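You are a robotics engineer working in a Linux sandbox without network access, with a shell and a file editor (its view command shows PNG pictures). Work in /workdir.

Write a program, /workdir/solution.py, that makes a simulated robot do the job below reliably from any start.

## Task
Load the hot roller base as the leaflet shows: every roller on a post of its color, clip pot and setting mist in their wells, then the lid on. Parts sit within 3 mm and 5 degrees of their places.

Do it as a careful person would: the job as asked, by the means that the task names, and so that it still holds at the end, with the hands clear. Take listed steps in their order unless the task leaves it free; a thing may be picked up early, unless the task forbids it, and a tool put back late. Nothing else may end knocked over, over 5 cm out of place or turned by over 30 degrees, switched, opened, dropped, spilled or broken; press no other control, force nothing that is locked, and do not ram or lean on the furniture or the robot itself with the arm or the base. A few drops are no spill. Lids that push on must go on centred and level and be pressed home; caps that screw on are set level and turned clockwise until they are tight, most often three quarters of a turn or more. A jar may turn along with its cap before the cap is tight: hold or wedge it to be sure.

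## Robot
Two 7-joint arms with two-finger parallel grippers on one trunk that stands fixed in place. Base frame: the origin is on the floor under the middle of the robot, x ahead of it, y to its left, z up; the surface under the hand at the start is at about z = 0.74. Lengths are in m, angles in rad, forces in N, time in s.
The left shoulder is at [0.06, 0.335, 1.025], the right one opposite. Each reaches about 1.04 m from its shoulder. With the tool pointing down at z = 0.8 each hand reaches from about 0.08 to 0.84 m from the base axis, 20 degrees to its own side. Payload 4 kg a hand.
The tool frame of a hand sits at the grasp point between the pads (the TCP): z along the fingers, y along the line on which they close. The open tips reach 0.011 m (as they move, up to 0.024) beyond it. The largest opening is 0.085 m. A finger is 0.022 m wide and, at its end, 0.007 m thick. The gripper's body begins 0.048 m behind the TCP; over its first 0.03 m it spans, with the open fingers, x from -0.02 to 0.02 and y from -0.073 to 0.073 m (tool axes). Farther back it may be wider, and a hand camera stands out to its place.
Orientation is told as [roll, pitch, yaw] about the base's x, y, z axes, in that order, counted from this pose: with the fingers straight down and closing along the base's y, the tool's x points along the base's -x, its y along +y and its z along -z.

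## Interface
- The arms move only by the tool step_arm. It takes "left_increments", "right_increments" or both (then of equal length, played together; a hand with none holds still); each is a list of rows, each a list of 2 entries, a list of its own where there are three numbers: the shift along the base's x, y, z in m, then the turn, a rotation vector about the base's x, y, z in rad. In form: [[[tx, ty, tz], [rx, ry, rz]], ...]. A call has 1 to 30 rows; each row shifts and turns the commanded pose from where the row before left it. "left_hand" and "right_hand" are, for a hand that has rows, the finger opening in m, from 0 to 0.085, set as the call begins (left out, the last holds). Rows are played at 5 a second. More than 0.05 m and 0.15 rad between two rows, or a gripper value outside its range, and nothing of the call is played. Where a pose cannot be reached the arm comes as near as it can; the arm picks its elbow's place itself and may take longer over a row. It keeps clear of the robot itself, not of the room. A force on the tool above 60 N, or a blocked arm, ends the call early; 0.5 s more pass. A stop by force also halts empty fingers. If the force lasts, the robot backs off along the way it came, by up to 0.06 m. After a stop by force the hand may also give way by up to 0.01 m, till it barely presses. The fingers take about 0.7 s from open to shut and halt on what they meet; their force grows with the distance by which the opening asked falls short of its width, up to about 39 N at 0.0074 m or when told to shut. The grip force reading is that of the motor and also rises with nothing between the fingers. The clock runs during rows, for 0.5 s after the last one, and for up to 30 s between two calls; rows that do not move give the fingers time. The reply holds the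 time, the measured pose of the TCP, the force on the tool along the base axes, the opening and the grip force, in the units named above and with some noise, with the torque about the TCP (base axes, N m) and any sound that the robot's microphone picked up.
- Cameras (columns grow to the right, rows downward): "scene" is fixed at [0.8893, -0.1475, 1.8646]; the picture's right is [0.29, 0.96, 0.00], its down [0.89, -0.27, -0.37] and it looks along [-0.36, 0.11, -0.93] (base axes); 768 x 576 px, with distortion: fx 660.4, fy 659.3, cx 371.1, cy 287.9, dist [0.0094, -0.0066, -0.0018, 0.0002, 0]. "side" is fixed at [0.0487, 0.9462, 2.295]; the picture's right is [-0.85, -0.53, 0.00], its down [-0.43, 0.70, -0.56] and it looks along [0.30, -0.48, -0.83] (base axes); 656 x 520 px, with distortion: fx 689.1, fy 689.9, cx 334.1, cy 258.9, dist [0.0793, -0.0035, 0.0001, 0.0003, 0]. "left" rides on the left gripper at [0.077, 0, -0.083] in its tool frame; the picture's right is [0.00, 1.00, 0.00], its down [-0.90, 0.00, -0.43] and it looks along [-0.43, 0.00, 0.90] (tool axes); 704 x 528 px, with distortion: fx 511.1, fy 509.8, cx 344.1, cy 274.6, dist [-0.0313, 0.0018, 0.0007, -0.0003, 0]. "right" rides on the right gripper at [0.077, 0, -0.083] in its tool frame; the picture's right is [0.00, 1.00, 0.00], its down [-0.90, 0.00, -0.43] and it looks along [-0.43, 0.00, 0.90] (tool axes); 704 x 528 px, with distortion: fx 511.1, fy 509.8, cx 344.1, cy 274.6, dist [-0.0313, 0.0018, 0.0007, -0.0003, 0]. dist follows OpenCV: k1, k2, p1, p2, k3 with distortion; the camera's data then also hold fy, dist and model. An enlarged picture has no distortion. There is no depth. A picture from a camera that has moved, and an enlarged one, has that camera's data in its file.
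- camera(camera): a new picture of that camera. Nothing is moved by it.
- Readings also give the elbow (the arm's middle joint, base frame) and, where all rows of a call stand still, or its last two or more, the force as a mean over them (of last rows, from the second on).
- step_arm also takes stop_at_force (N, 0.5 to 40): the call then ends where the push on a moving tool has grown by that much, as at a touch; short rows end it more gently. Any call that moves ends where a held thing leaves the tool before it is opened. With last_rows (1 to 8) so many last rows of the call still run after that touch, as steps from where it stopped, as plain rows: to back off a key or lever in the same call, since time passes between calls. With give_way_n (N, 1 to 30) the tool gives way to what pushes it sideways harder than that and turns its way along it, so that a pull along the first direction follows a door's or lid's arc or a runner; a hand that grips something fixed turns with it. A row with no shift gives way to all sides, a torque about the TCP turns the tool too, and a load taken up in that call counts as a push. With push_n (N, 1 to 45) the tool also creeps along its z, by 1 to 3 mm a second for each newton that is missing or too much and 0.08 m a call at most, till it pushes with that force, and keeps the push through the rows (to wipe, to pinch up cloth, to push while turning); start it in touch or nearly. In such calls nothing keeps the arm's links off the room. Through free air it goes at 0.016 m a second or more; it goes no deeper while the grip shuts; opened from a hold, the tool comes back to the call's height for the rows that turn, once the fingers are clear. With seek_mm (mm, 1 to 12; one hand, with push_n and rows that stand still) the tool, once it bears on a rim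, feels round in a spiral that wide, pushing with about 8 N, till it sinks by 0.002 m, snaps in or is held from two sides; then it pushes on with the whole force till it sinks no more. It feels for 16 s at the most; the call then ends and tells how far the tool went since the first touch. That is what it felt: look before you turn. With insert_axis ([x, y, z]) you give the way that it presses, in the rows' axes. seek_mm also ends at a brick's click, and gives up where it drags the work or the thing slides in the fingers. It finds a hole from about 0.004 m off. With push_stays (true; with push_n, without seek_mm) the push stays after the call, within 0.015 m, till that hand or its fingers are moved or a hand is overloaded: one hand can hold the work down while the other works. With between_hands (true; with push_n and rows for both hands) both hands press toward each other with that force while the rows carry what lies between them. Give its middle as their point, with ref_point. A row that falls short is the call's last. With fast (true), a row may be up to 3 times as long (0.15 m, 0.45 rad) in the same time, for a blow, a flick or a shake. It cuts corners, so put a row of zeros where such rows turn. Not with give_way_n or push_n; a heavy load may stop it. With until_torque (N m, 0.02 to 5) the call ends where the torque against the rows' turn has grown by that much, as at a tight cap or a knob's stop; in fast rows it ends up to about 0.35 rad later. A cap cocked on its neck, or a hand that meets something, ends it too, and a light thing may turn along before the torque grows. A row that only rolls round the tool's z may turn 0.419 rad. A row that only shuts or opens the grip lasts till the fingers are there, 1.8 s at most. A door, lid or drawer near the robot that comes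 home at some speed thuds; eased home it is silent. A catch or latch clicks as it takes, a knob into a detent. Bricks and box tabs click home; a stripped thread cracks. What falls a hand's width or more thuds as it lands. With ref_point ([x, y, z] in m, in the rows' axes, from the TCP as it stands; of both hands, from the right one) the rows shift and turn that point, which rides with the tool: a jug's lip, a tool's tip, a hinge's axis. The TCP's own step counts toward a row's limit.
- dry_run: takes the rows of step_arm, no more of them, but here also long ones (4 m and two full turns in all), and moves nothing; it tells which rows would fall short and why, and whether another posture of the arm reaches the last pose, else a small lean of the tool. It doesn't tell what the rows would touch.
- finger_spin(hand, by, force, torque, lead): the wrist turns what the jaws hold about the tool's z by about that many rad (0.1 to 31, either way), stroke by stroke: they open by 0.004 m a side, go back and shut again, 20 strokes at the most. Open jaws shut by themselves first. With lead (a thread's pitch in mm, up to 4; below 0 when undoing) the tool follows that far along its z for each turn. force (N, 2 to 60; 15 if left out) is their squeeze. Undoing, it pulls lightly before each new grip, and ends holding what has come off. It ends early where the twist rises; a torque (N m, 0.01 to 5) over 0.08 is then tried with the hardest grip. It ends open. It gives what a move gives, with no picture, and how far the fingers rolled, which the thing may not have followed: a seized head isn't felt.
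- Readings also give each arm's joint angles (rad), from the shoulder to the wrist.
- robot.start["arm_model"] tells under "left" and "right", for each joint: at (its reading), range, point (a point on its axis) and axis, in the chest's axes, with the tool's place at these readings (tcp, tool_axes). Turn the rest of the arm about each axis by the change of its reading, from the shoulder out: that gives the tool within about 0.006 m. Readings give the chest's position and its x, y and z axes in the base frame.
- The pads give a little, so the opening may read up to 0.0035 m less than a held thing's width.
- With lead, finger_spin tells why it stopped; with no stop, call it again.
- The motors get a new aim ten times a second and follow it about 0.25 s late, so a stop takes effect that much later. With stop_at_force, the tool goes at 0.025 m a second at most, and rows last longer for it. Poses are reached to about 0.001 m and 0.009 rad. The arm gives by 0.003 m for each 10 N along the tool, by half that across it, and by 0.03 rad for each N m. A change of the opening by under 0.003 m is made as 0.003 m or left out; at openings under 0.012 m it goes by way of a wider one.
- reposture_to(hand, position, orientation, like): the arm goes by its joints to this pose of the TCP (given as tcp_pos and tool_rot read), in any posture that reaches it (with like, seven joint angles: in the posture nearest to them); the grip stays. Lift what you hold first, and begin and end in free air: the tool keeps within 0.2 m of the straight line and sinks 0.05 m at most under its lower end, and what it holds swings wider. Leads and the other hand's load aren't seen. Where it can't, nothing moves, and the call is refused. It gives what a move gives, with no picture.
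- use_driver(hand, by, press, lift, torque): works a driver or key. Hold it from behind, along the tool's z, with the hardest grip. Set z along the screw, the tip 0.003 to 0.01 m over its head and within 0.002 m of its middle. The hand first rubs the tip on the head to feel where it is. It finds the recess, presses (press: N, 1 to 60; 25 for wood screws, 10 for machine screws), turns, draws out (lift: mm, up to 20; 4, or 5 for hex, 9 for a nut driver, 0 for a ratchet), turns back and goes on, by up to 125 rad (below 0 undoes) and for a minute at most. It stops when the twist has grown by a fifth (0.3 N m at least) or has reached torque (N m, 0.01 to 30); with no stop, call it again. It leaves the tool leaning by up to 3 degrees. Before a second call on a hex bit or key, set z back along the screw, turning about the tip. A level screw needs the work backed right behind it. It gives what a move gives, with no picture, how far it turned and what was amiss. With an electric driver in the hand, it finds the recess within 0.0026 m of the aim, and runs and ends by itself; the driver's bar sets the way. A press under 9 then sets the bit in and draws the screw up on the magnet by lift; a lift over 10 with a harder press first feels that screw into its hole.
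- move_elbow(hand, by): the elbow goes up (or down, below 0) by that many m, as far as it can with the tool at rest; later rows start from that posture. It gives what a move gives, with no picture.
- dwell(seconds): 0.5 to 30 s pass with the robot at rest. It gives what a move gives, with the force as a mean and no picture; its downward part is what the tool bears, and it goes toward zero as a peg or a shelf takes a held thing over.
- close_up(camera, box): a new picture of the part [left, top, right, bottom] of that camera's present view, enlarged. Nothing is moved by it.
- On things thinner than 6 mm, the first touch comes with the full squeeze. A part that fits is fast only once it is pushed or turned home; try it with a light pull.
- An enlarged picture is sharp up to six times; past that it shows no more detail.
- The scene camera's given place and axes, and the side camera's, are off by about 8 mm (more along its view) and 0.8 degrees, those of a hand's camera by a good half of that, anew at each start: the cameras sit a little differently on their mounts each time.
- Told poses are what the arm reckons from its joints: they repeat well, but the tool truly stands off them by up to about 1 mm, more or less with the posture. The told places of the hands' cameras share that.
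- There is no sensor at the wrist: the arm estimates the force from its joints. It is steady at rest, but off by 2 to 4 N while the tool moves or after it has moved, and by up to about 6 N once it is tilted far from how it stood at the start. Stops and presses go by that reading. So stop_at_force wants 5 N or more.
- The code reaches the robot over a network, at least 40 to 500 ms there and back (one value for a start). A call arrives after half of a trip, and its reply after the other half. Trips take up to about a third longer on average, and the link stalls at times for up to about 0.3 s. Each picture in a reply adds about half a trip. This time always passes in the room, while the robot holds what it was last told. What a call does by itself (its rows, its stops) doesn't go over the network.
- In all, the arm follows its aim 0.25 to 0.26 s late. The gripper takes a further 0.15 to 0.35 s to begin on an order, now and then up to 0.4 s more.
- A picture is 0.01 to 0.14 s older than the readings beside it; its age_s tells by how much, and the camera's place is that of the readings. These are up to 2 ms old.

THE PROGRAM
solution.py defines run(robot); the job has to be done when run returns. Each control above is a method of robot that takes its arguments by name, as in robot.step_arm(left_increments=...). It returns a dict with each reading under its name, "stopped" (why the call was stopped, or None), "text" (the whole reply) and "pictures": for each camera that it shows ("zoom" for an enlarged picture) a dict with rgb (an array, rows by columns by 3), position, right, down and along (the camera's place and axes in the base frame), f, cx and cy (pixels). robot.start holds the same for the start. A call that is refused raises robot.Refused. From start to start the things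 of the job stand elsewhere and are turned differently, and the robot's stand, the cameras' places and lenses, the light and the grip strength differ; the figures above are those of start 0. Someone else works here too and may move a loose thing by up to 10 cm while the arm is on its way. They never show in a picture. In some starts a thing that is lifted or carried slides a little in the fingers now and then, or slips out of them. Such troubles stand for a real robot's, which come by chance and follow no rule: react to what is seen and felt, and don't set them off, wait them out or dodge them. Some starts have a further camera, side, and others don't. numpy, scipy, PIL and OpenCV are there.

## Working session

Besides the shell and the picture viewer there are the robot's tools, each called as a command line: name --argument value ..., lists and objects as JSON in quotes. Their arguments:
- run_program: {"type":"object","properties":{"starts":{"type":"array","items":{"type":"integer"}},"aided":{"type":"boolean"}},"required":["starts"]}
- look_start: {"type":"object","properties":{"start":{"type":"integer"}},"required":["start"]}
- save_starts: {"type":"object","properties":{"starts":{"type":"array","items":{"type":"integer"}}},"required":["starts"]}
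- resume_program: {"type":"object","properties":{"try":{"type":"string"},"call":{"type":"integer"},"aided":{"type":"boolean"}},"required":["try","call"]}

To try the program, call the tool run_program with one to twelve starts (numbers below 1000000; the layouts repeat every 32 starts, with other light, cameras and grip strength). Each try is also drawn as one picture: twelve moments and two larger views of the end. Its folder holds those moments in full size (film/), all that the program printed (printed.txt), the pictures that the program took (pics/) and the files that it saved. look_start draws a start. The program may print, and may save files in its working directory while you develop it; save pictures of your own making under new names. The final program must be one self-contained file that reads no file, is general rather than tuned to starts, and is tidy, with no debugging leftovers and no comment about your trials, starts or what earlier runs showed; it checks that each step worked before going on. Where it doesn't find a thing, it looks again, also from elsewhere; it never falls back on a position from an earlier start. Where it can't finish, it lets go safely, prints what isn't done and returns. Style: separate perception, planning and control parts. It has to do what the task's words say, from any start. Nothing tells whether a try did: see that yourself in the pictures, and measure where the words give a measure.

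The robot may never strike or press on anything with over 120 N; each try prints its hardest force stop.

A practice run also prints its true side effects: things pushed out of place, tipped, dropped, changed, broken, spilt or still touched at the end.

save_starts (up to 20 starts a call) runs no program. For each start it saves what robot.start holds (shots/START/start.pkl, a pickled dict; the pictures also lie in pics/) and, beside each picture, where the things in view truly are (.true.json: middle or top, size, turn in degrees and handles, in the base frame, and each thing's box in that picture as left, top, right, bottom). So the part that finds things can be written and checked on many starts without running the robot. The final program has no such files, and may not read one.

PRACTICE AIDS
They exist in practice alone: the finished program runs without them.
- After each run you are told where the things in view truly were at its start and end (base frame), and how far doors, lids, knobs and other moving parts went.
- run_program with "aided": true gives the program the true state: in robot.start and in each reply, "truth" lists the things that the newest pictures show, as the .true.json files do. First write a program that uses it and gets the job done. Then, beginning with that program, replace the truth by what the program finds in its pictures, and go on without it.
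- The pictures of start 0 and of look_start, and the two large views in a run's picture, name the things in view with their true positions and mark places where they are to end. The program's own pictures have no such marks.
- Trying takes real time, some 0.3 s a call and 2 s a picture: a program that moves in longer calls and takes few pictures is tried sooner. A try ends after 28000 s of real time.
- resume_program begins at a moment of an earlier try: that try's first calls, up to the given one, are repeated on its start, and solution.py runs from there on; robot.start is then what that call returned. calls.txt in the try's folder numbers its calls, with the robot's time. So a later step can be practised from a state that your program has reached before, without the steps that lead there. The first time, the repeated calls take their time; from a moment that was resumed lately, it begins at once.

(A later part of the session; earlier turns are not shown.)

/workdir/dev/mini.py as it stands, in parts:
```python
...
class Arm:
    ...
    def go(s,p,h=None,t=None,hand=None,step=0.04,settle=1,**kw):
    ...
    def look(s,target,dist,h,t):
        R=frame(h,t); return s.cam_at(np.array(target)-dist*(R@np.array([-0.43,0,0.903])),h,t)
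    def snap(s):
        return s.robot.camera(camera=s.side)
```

View /workdir/dev/t.png

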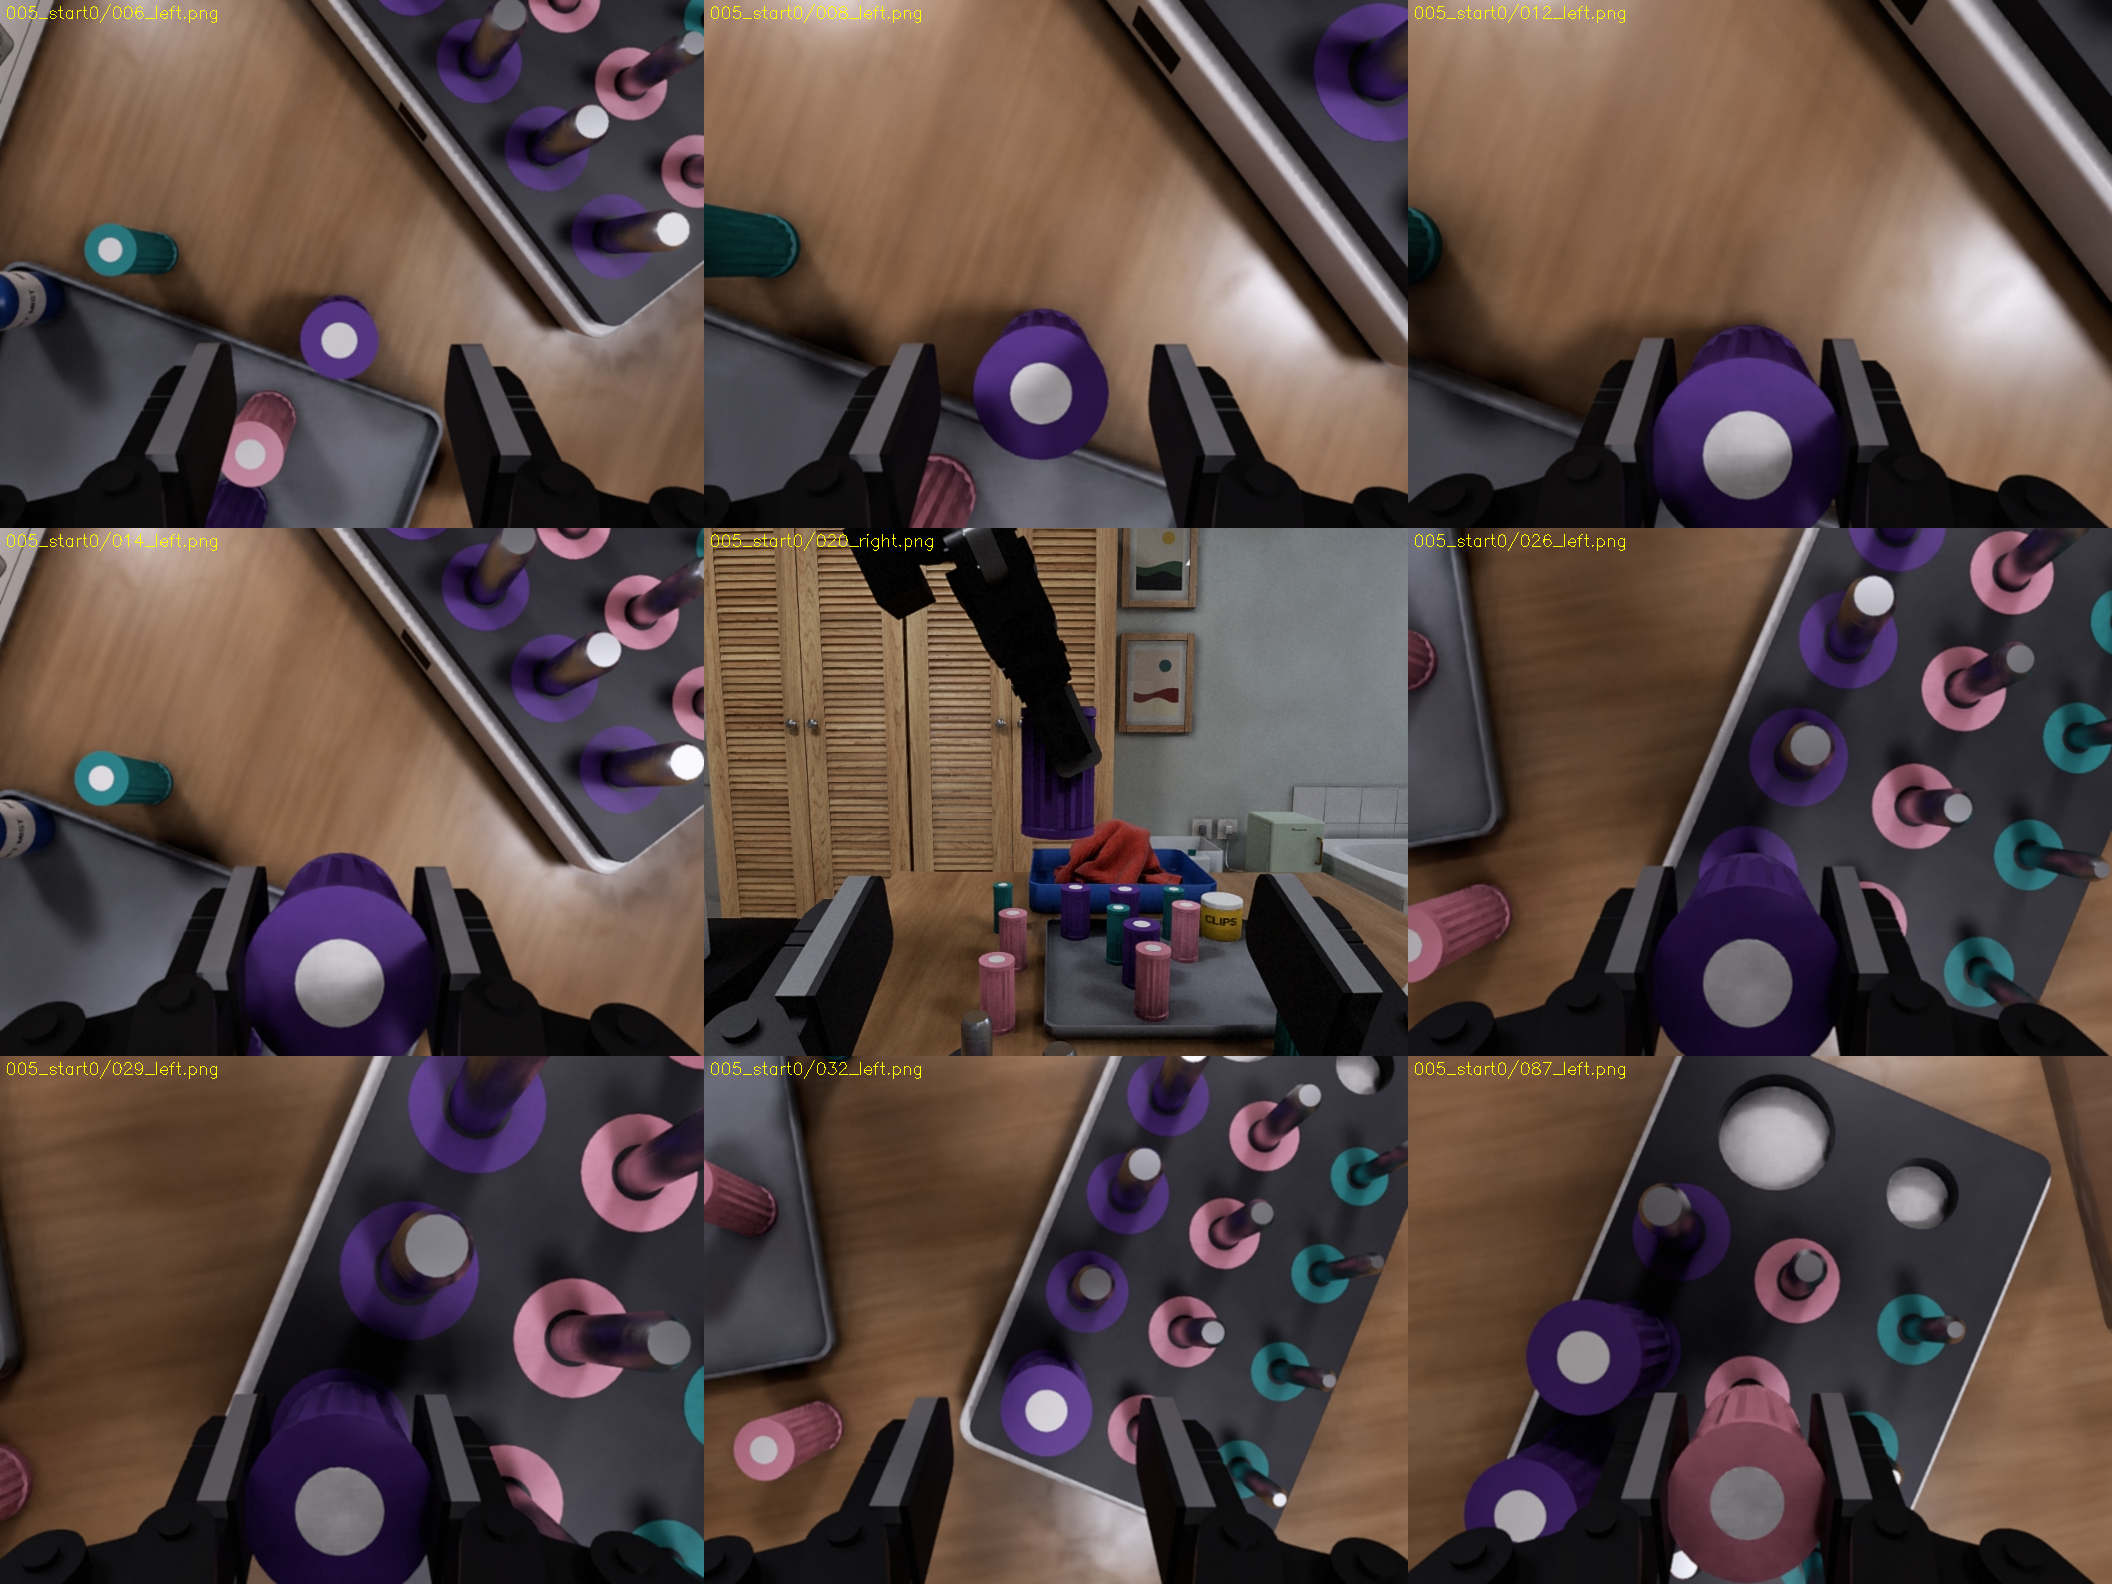

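View /workdir/dev/t2.png

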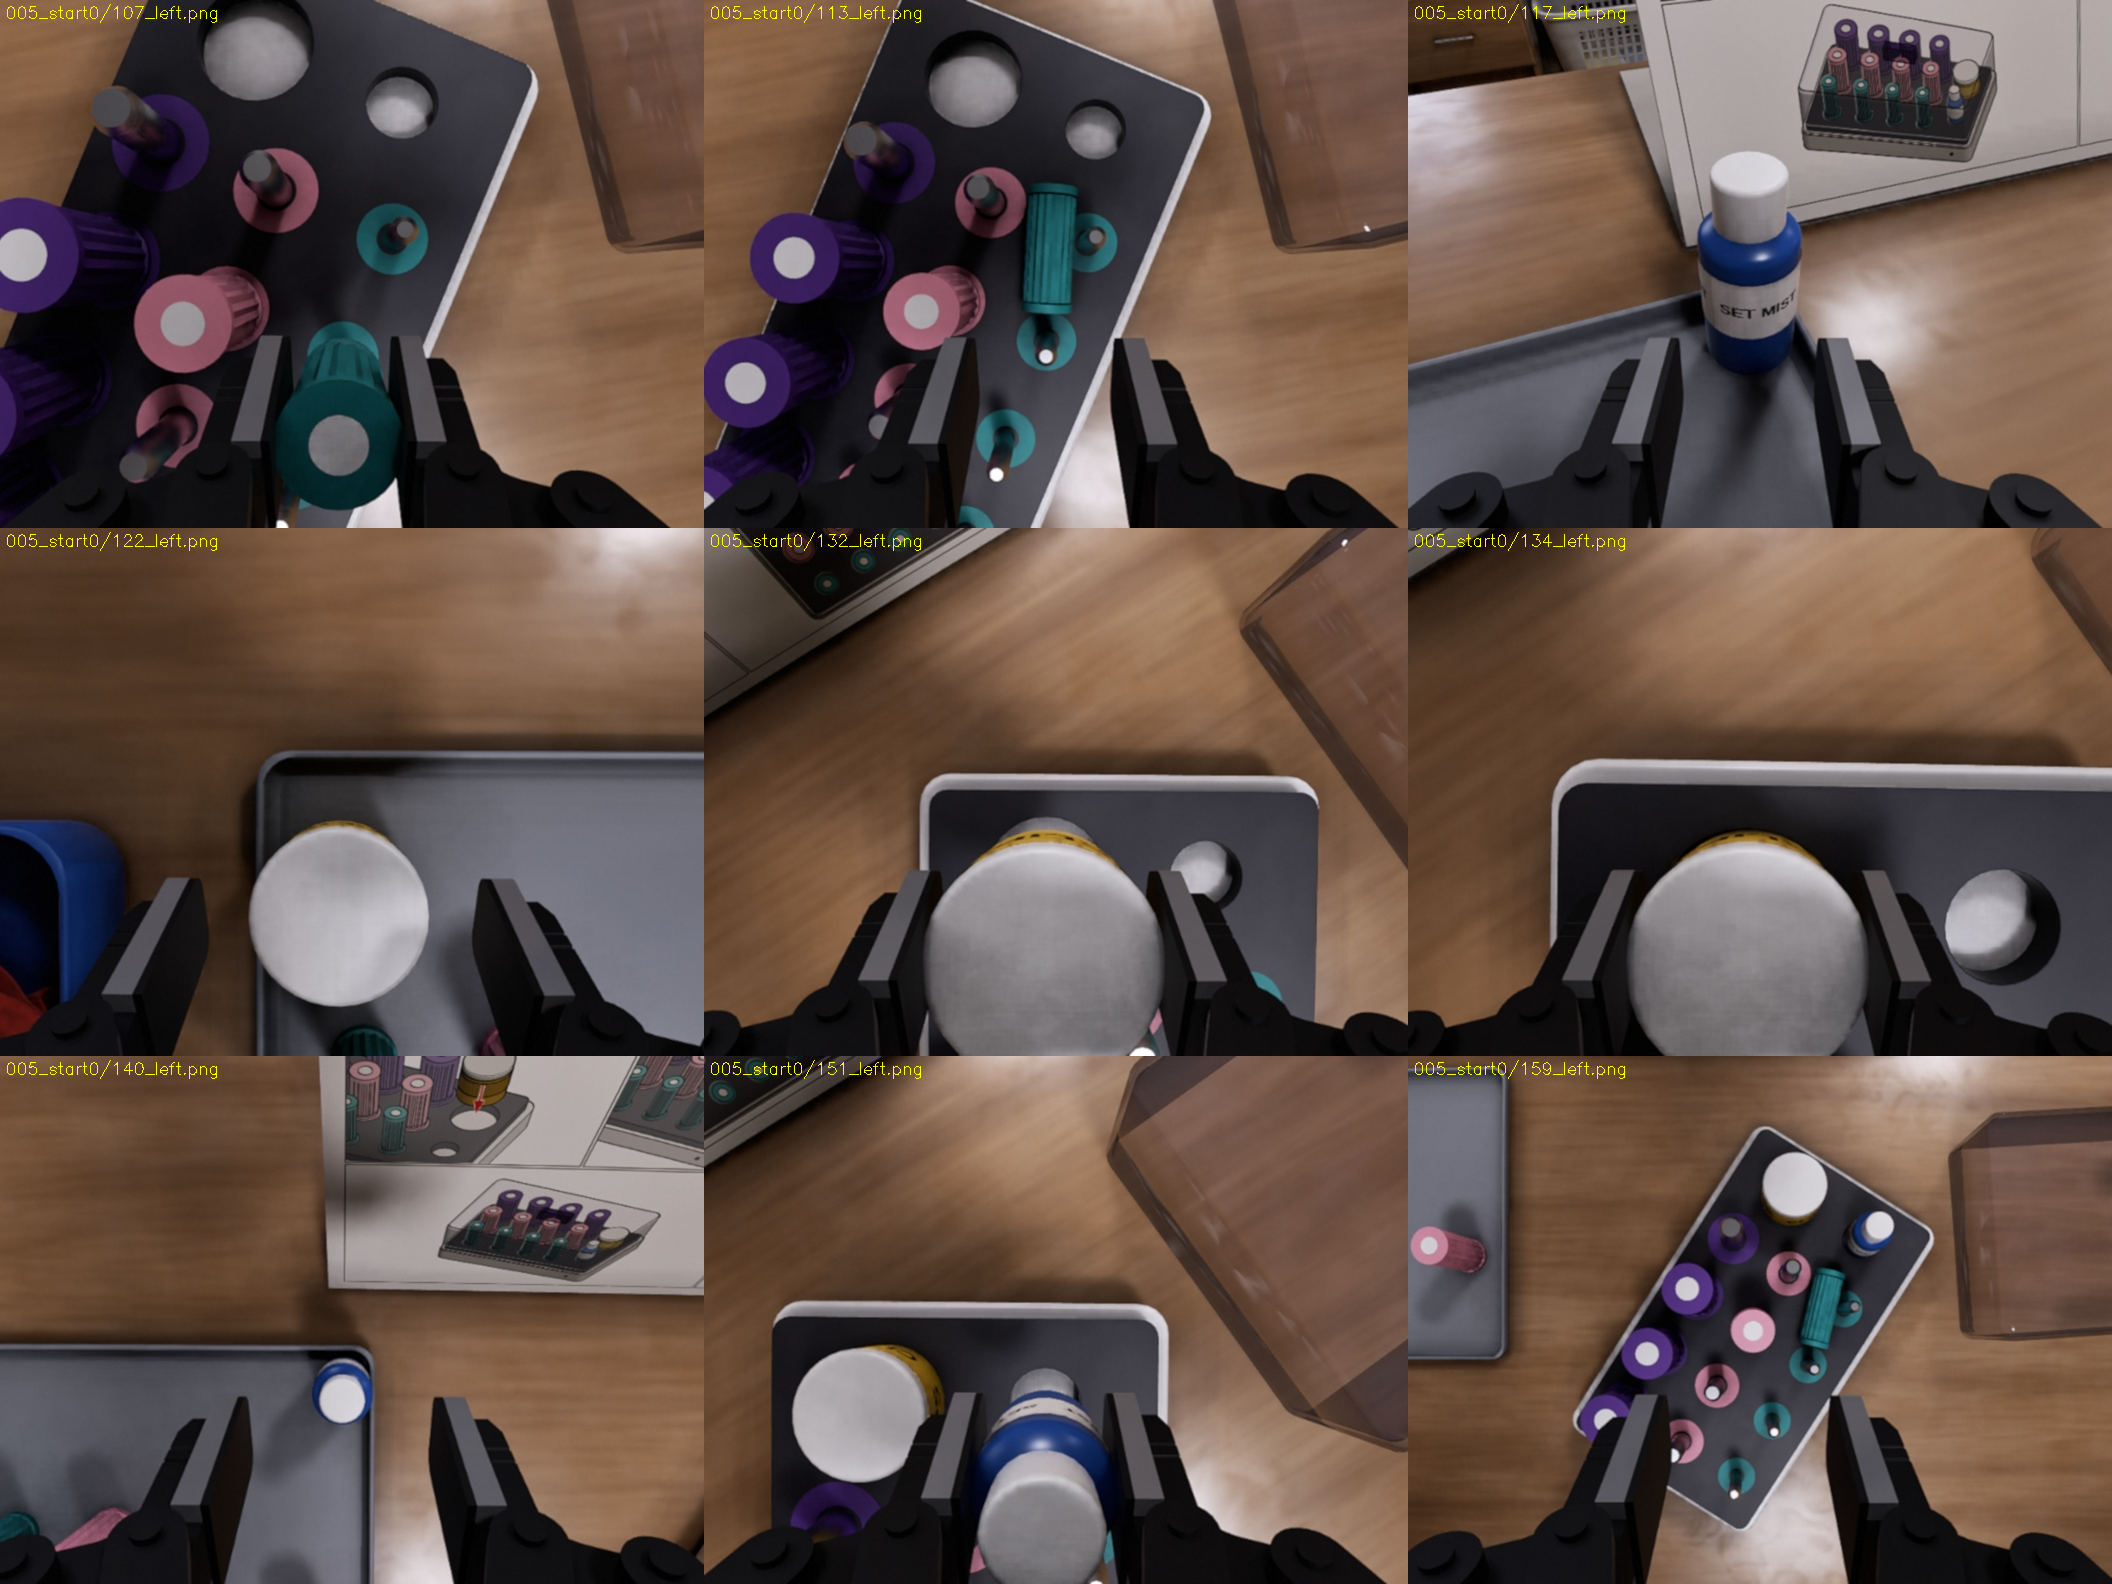

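```bash
cd /workdir; cat dev/mini.py > solution.py; cat >> solution.py <<'E'
def run(robot):
    L=Arm(robot,'left'); Rr=Arm(robot,'right'); d=np.radians
    T={t['name']:t for t in robot.start['truth']}
    def tr(r): print('   truth',[(t['name'][:9],t['centre'],t['yaw'],t['tilt']) for t in r['truth'] if 'lid' in t['name'] or 'base' in t['name']])
    Rr.go([0.35,-0.5,1.05],0,d(25))
    L.go([0.5,0.3,1.08],0,d(25))
    for y in (0.5,0.25,0.0):
        L.look([0.62,y,0.8],0.42,0,d(25)); L.snap()
    b=np.array(T['hot roller base']['centre']); by=d(T['hot roller base']['yaw'])
    for tgt,dist,h,t in ((b,0.3,-20,25),([0.6,0.36,0.8],0.3,-60,0),([0.6,0.36,0.8],0.3,60,40)):
        L.look(tgt,dist,d(h),d(t)); L.snap()
    for n in ('clip pot','setting mist'):
        L.go([*T[n]['centre'][:2],0.95],0,d(25)); L.go([*T[n]['centre'][:2],T[n]['foot_top_z'][1]+0.06],0,d(25)); L.snap(); L.go([*T[n]['centre'][:2],0.95],0,d(25))
    L.go([0.4,0.5,1.05],0,d(25))
    c=np.array(T['roller set lid']['centre']); ly=d(T['roller set lid']['yaw'])
    wrap=lambda a,m:(a-m+np.pi/2)%np.pi-np.pi/2+m
    Rr.look([0.62,-0.35,0.8],0.42,0,d(25)); Rr.snap()
    h=wrap(ly,0); t=d(20)
    Rr.go([*c[:2],0.93],h,t,hand=0.035); Rr.snap()
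    Rr.go([*c[:2],0.853],h,t,step=0.015); Rr.go(Rr.p,hand=0.0,settle=5); tr(Rr.snap())
    Rr.go([*c[:2],0.98],h,t,step=0.02); tr(Rr.snap())
    h2=wrap(by,np.arctan2(b[1]+0.335,b[0]-0.06))
    Rr.go([0.5,-0.2,0.98],h2,t); Rr.go([*b[:2],0.98],h2,t); tr(Rr.snap())
    Rr.go([*b[:2],0.91],h2,t,step=0.015); tr(Rr.snap())
    Rr.go([*b[:2],0.88],h2,t,step=0.01,stop_at_force=12,settle=0); tr(Rr.snap())
    Rr.go(Rr.p,hand=0.035,settle=5); Rr.go([*b[:2],0.98],h2,t); tr(Rr.snap())
    Rr.look(b,0.4,h2,d(25)); tr(Rr.snap())
E
```

```text
(no output)
```

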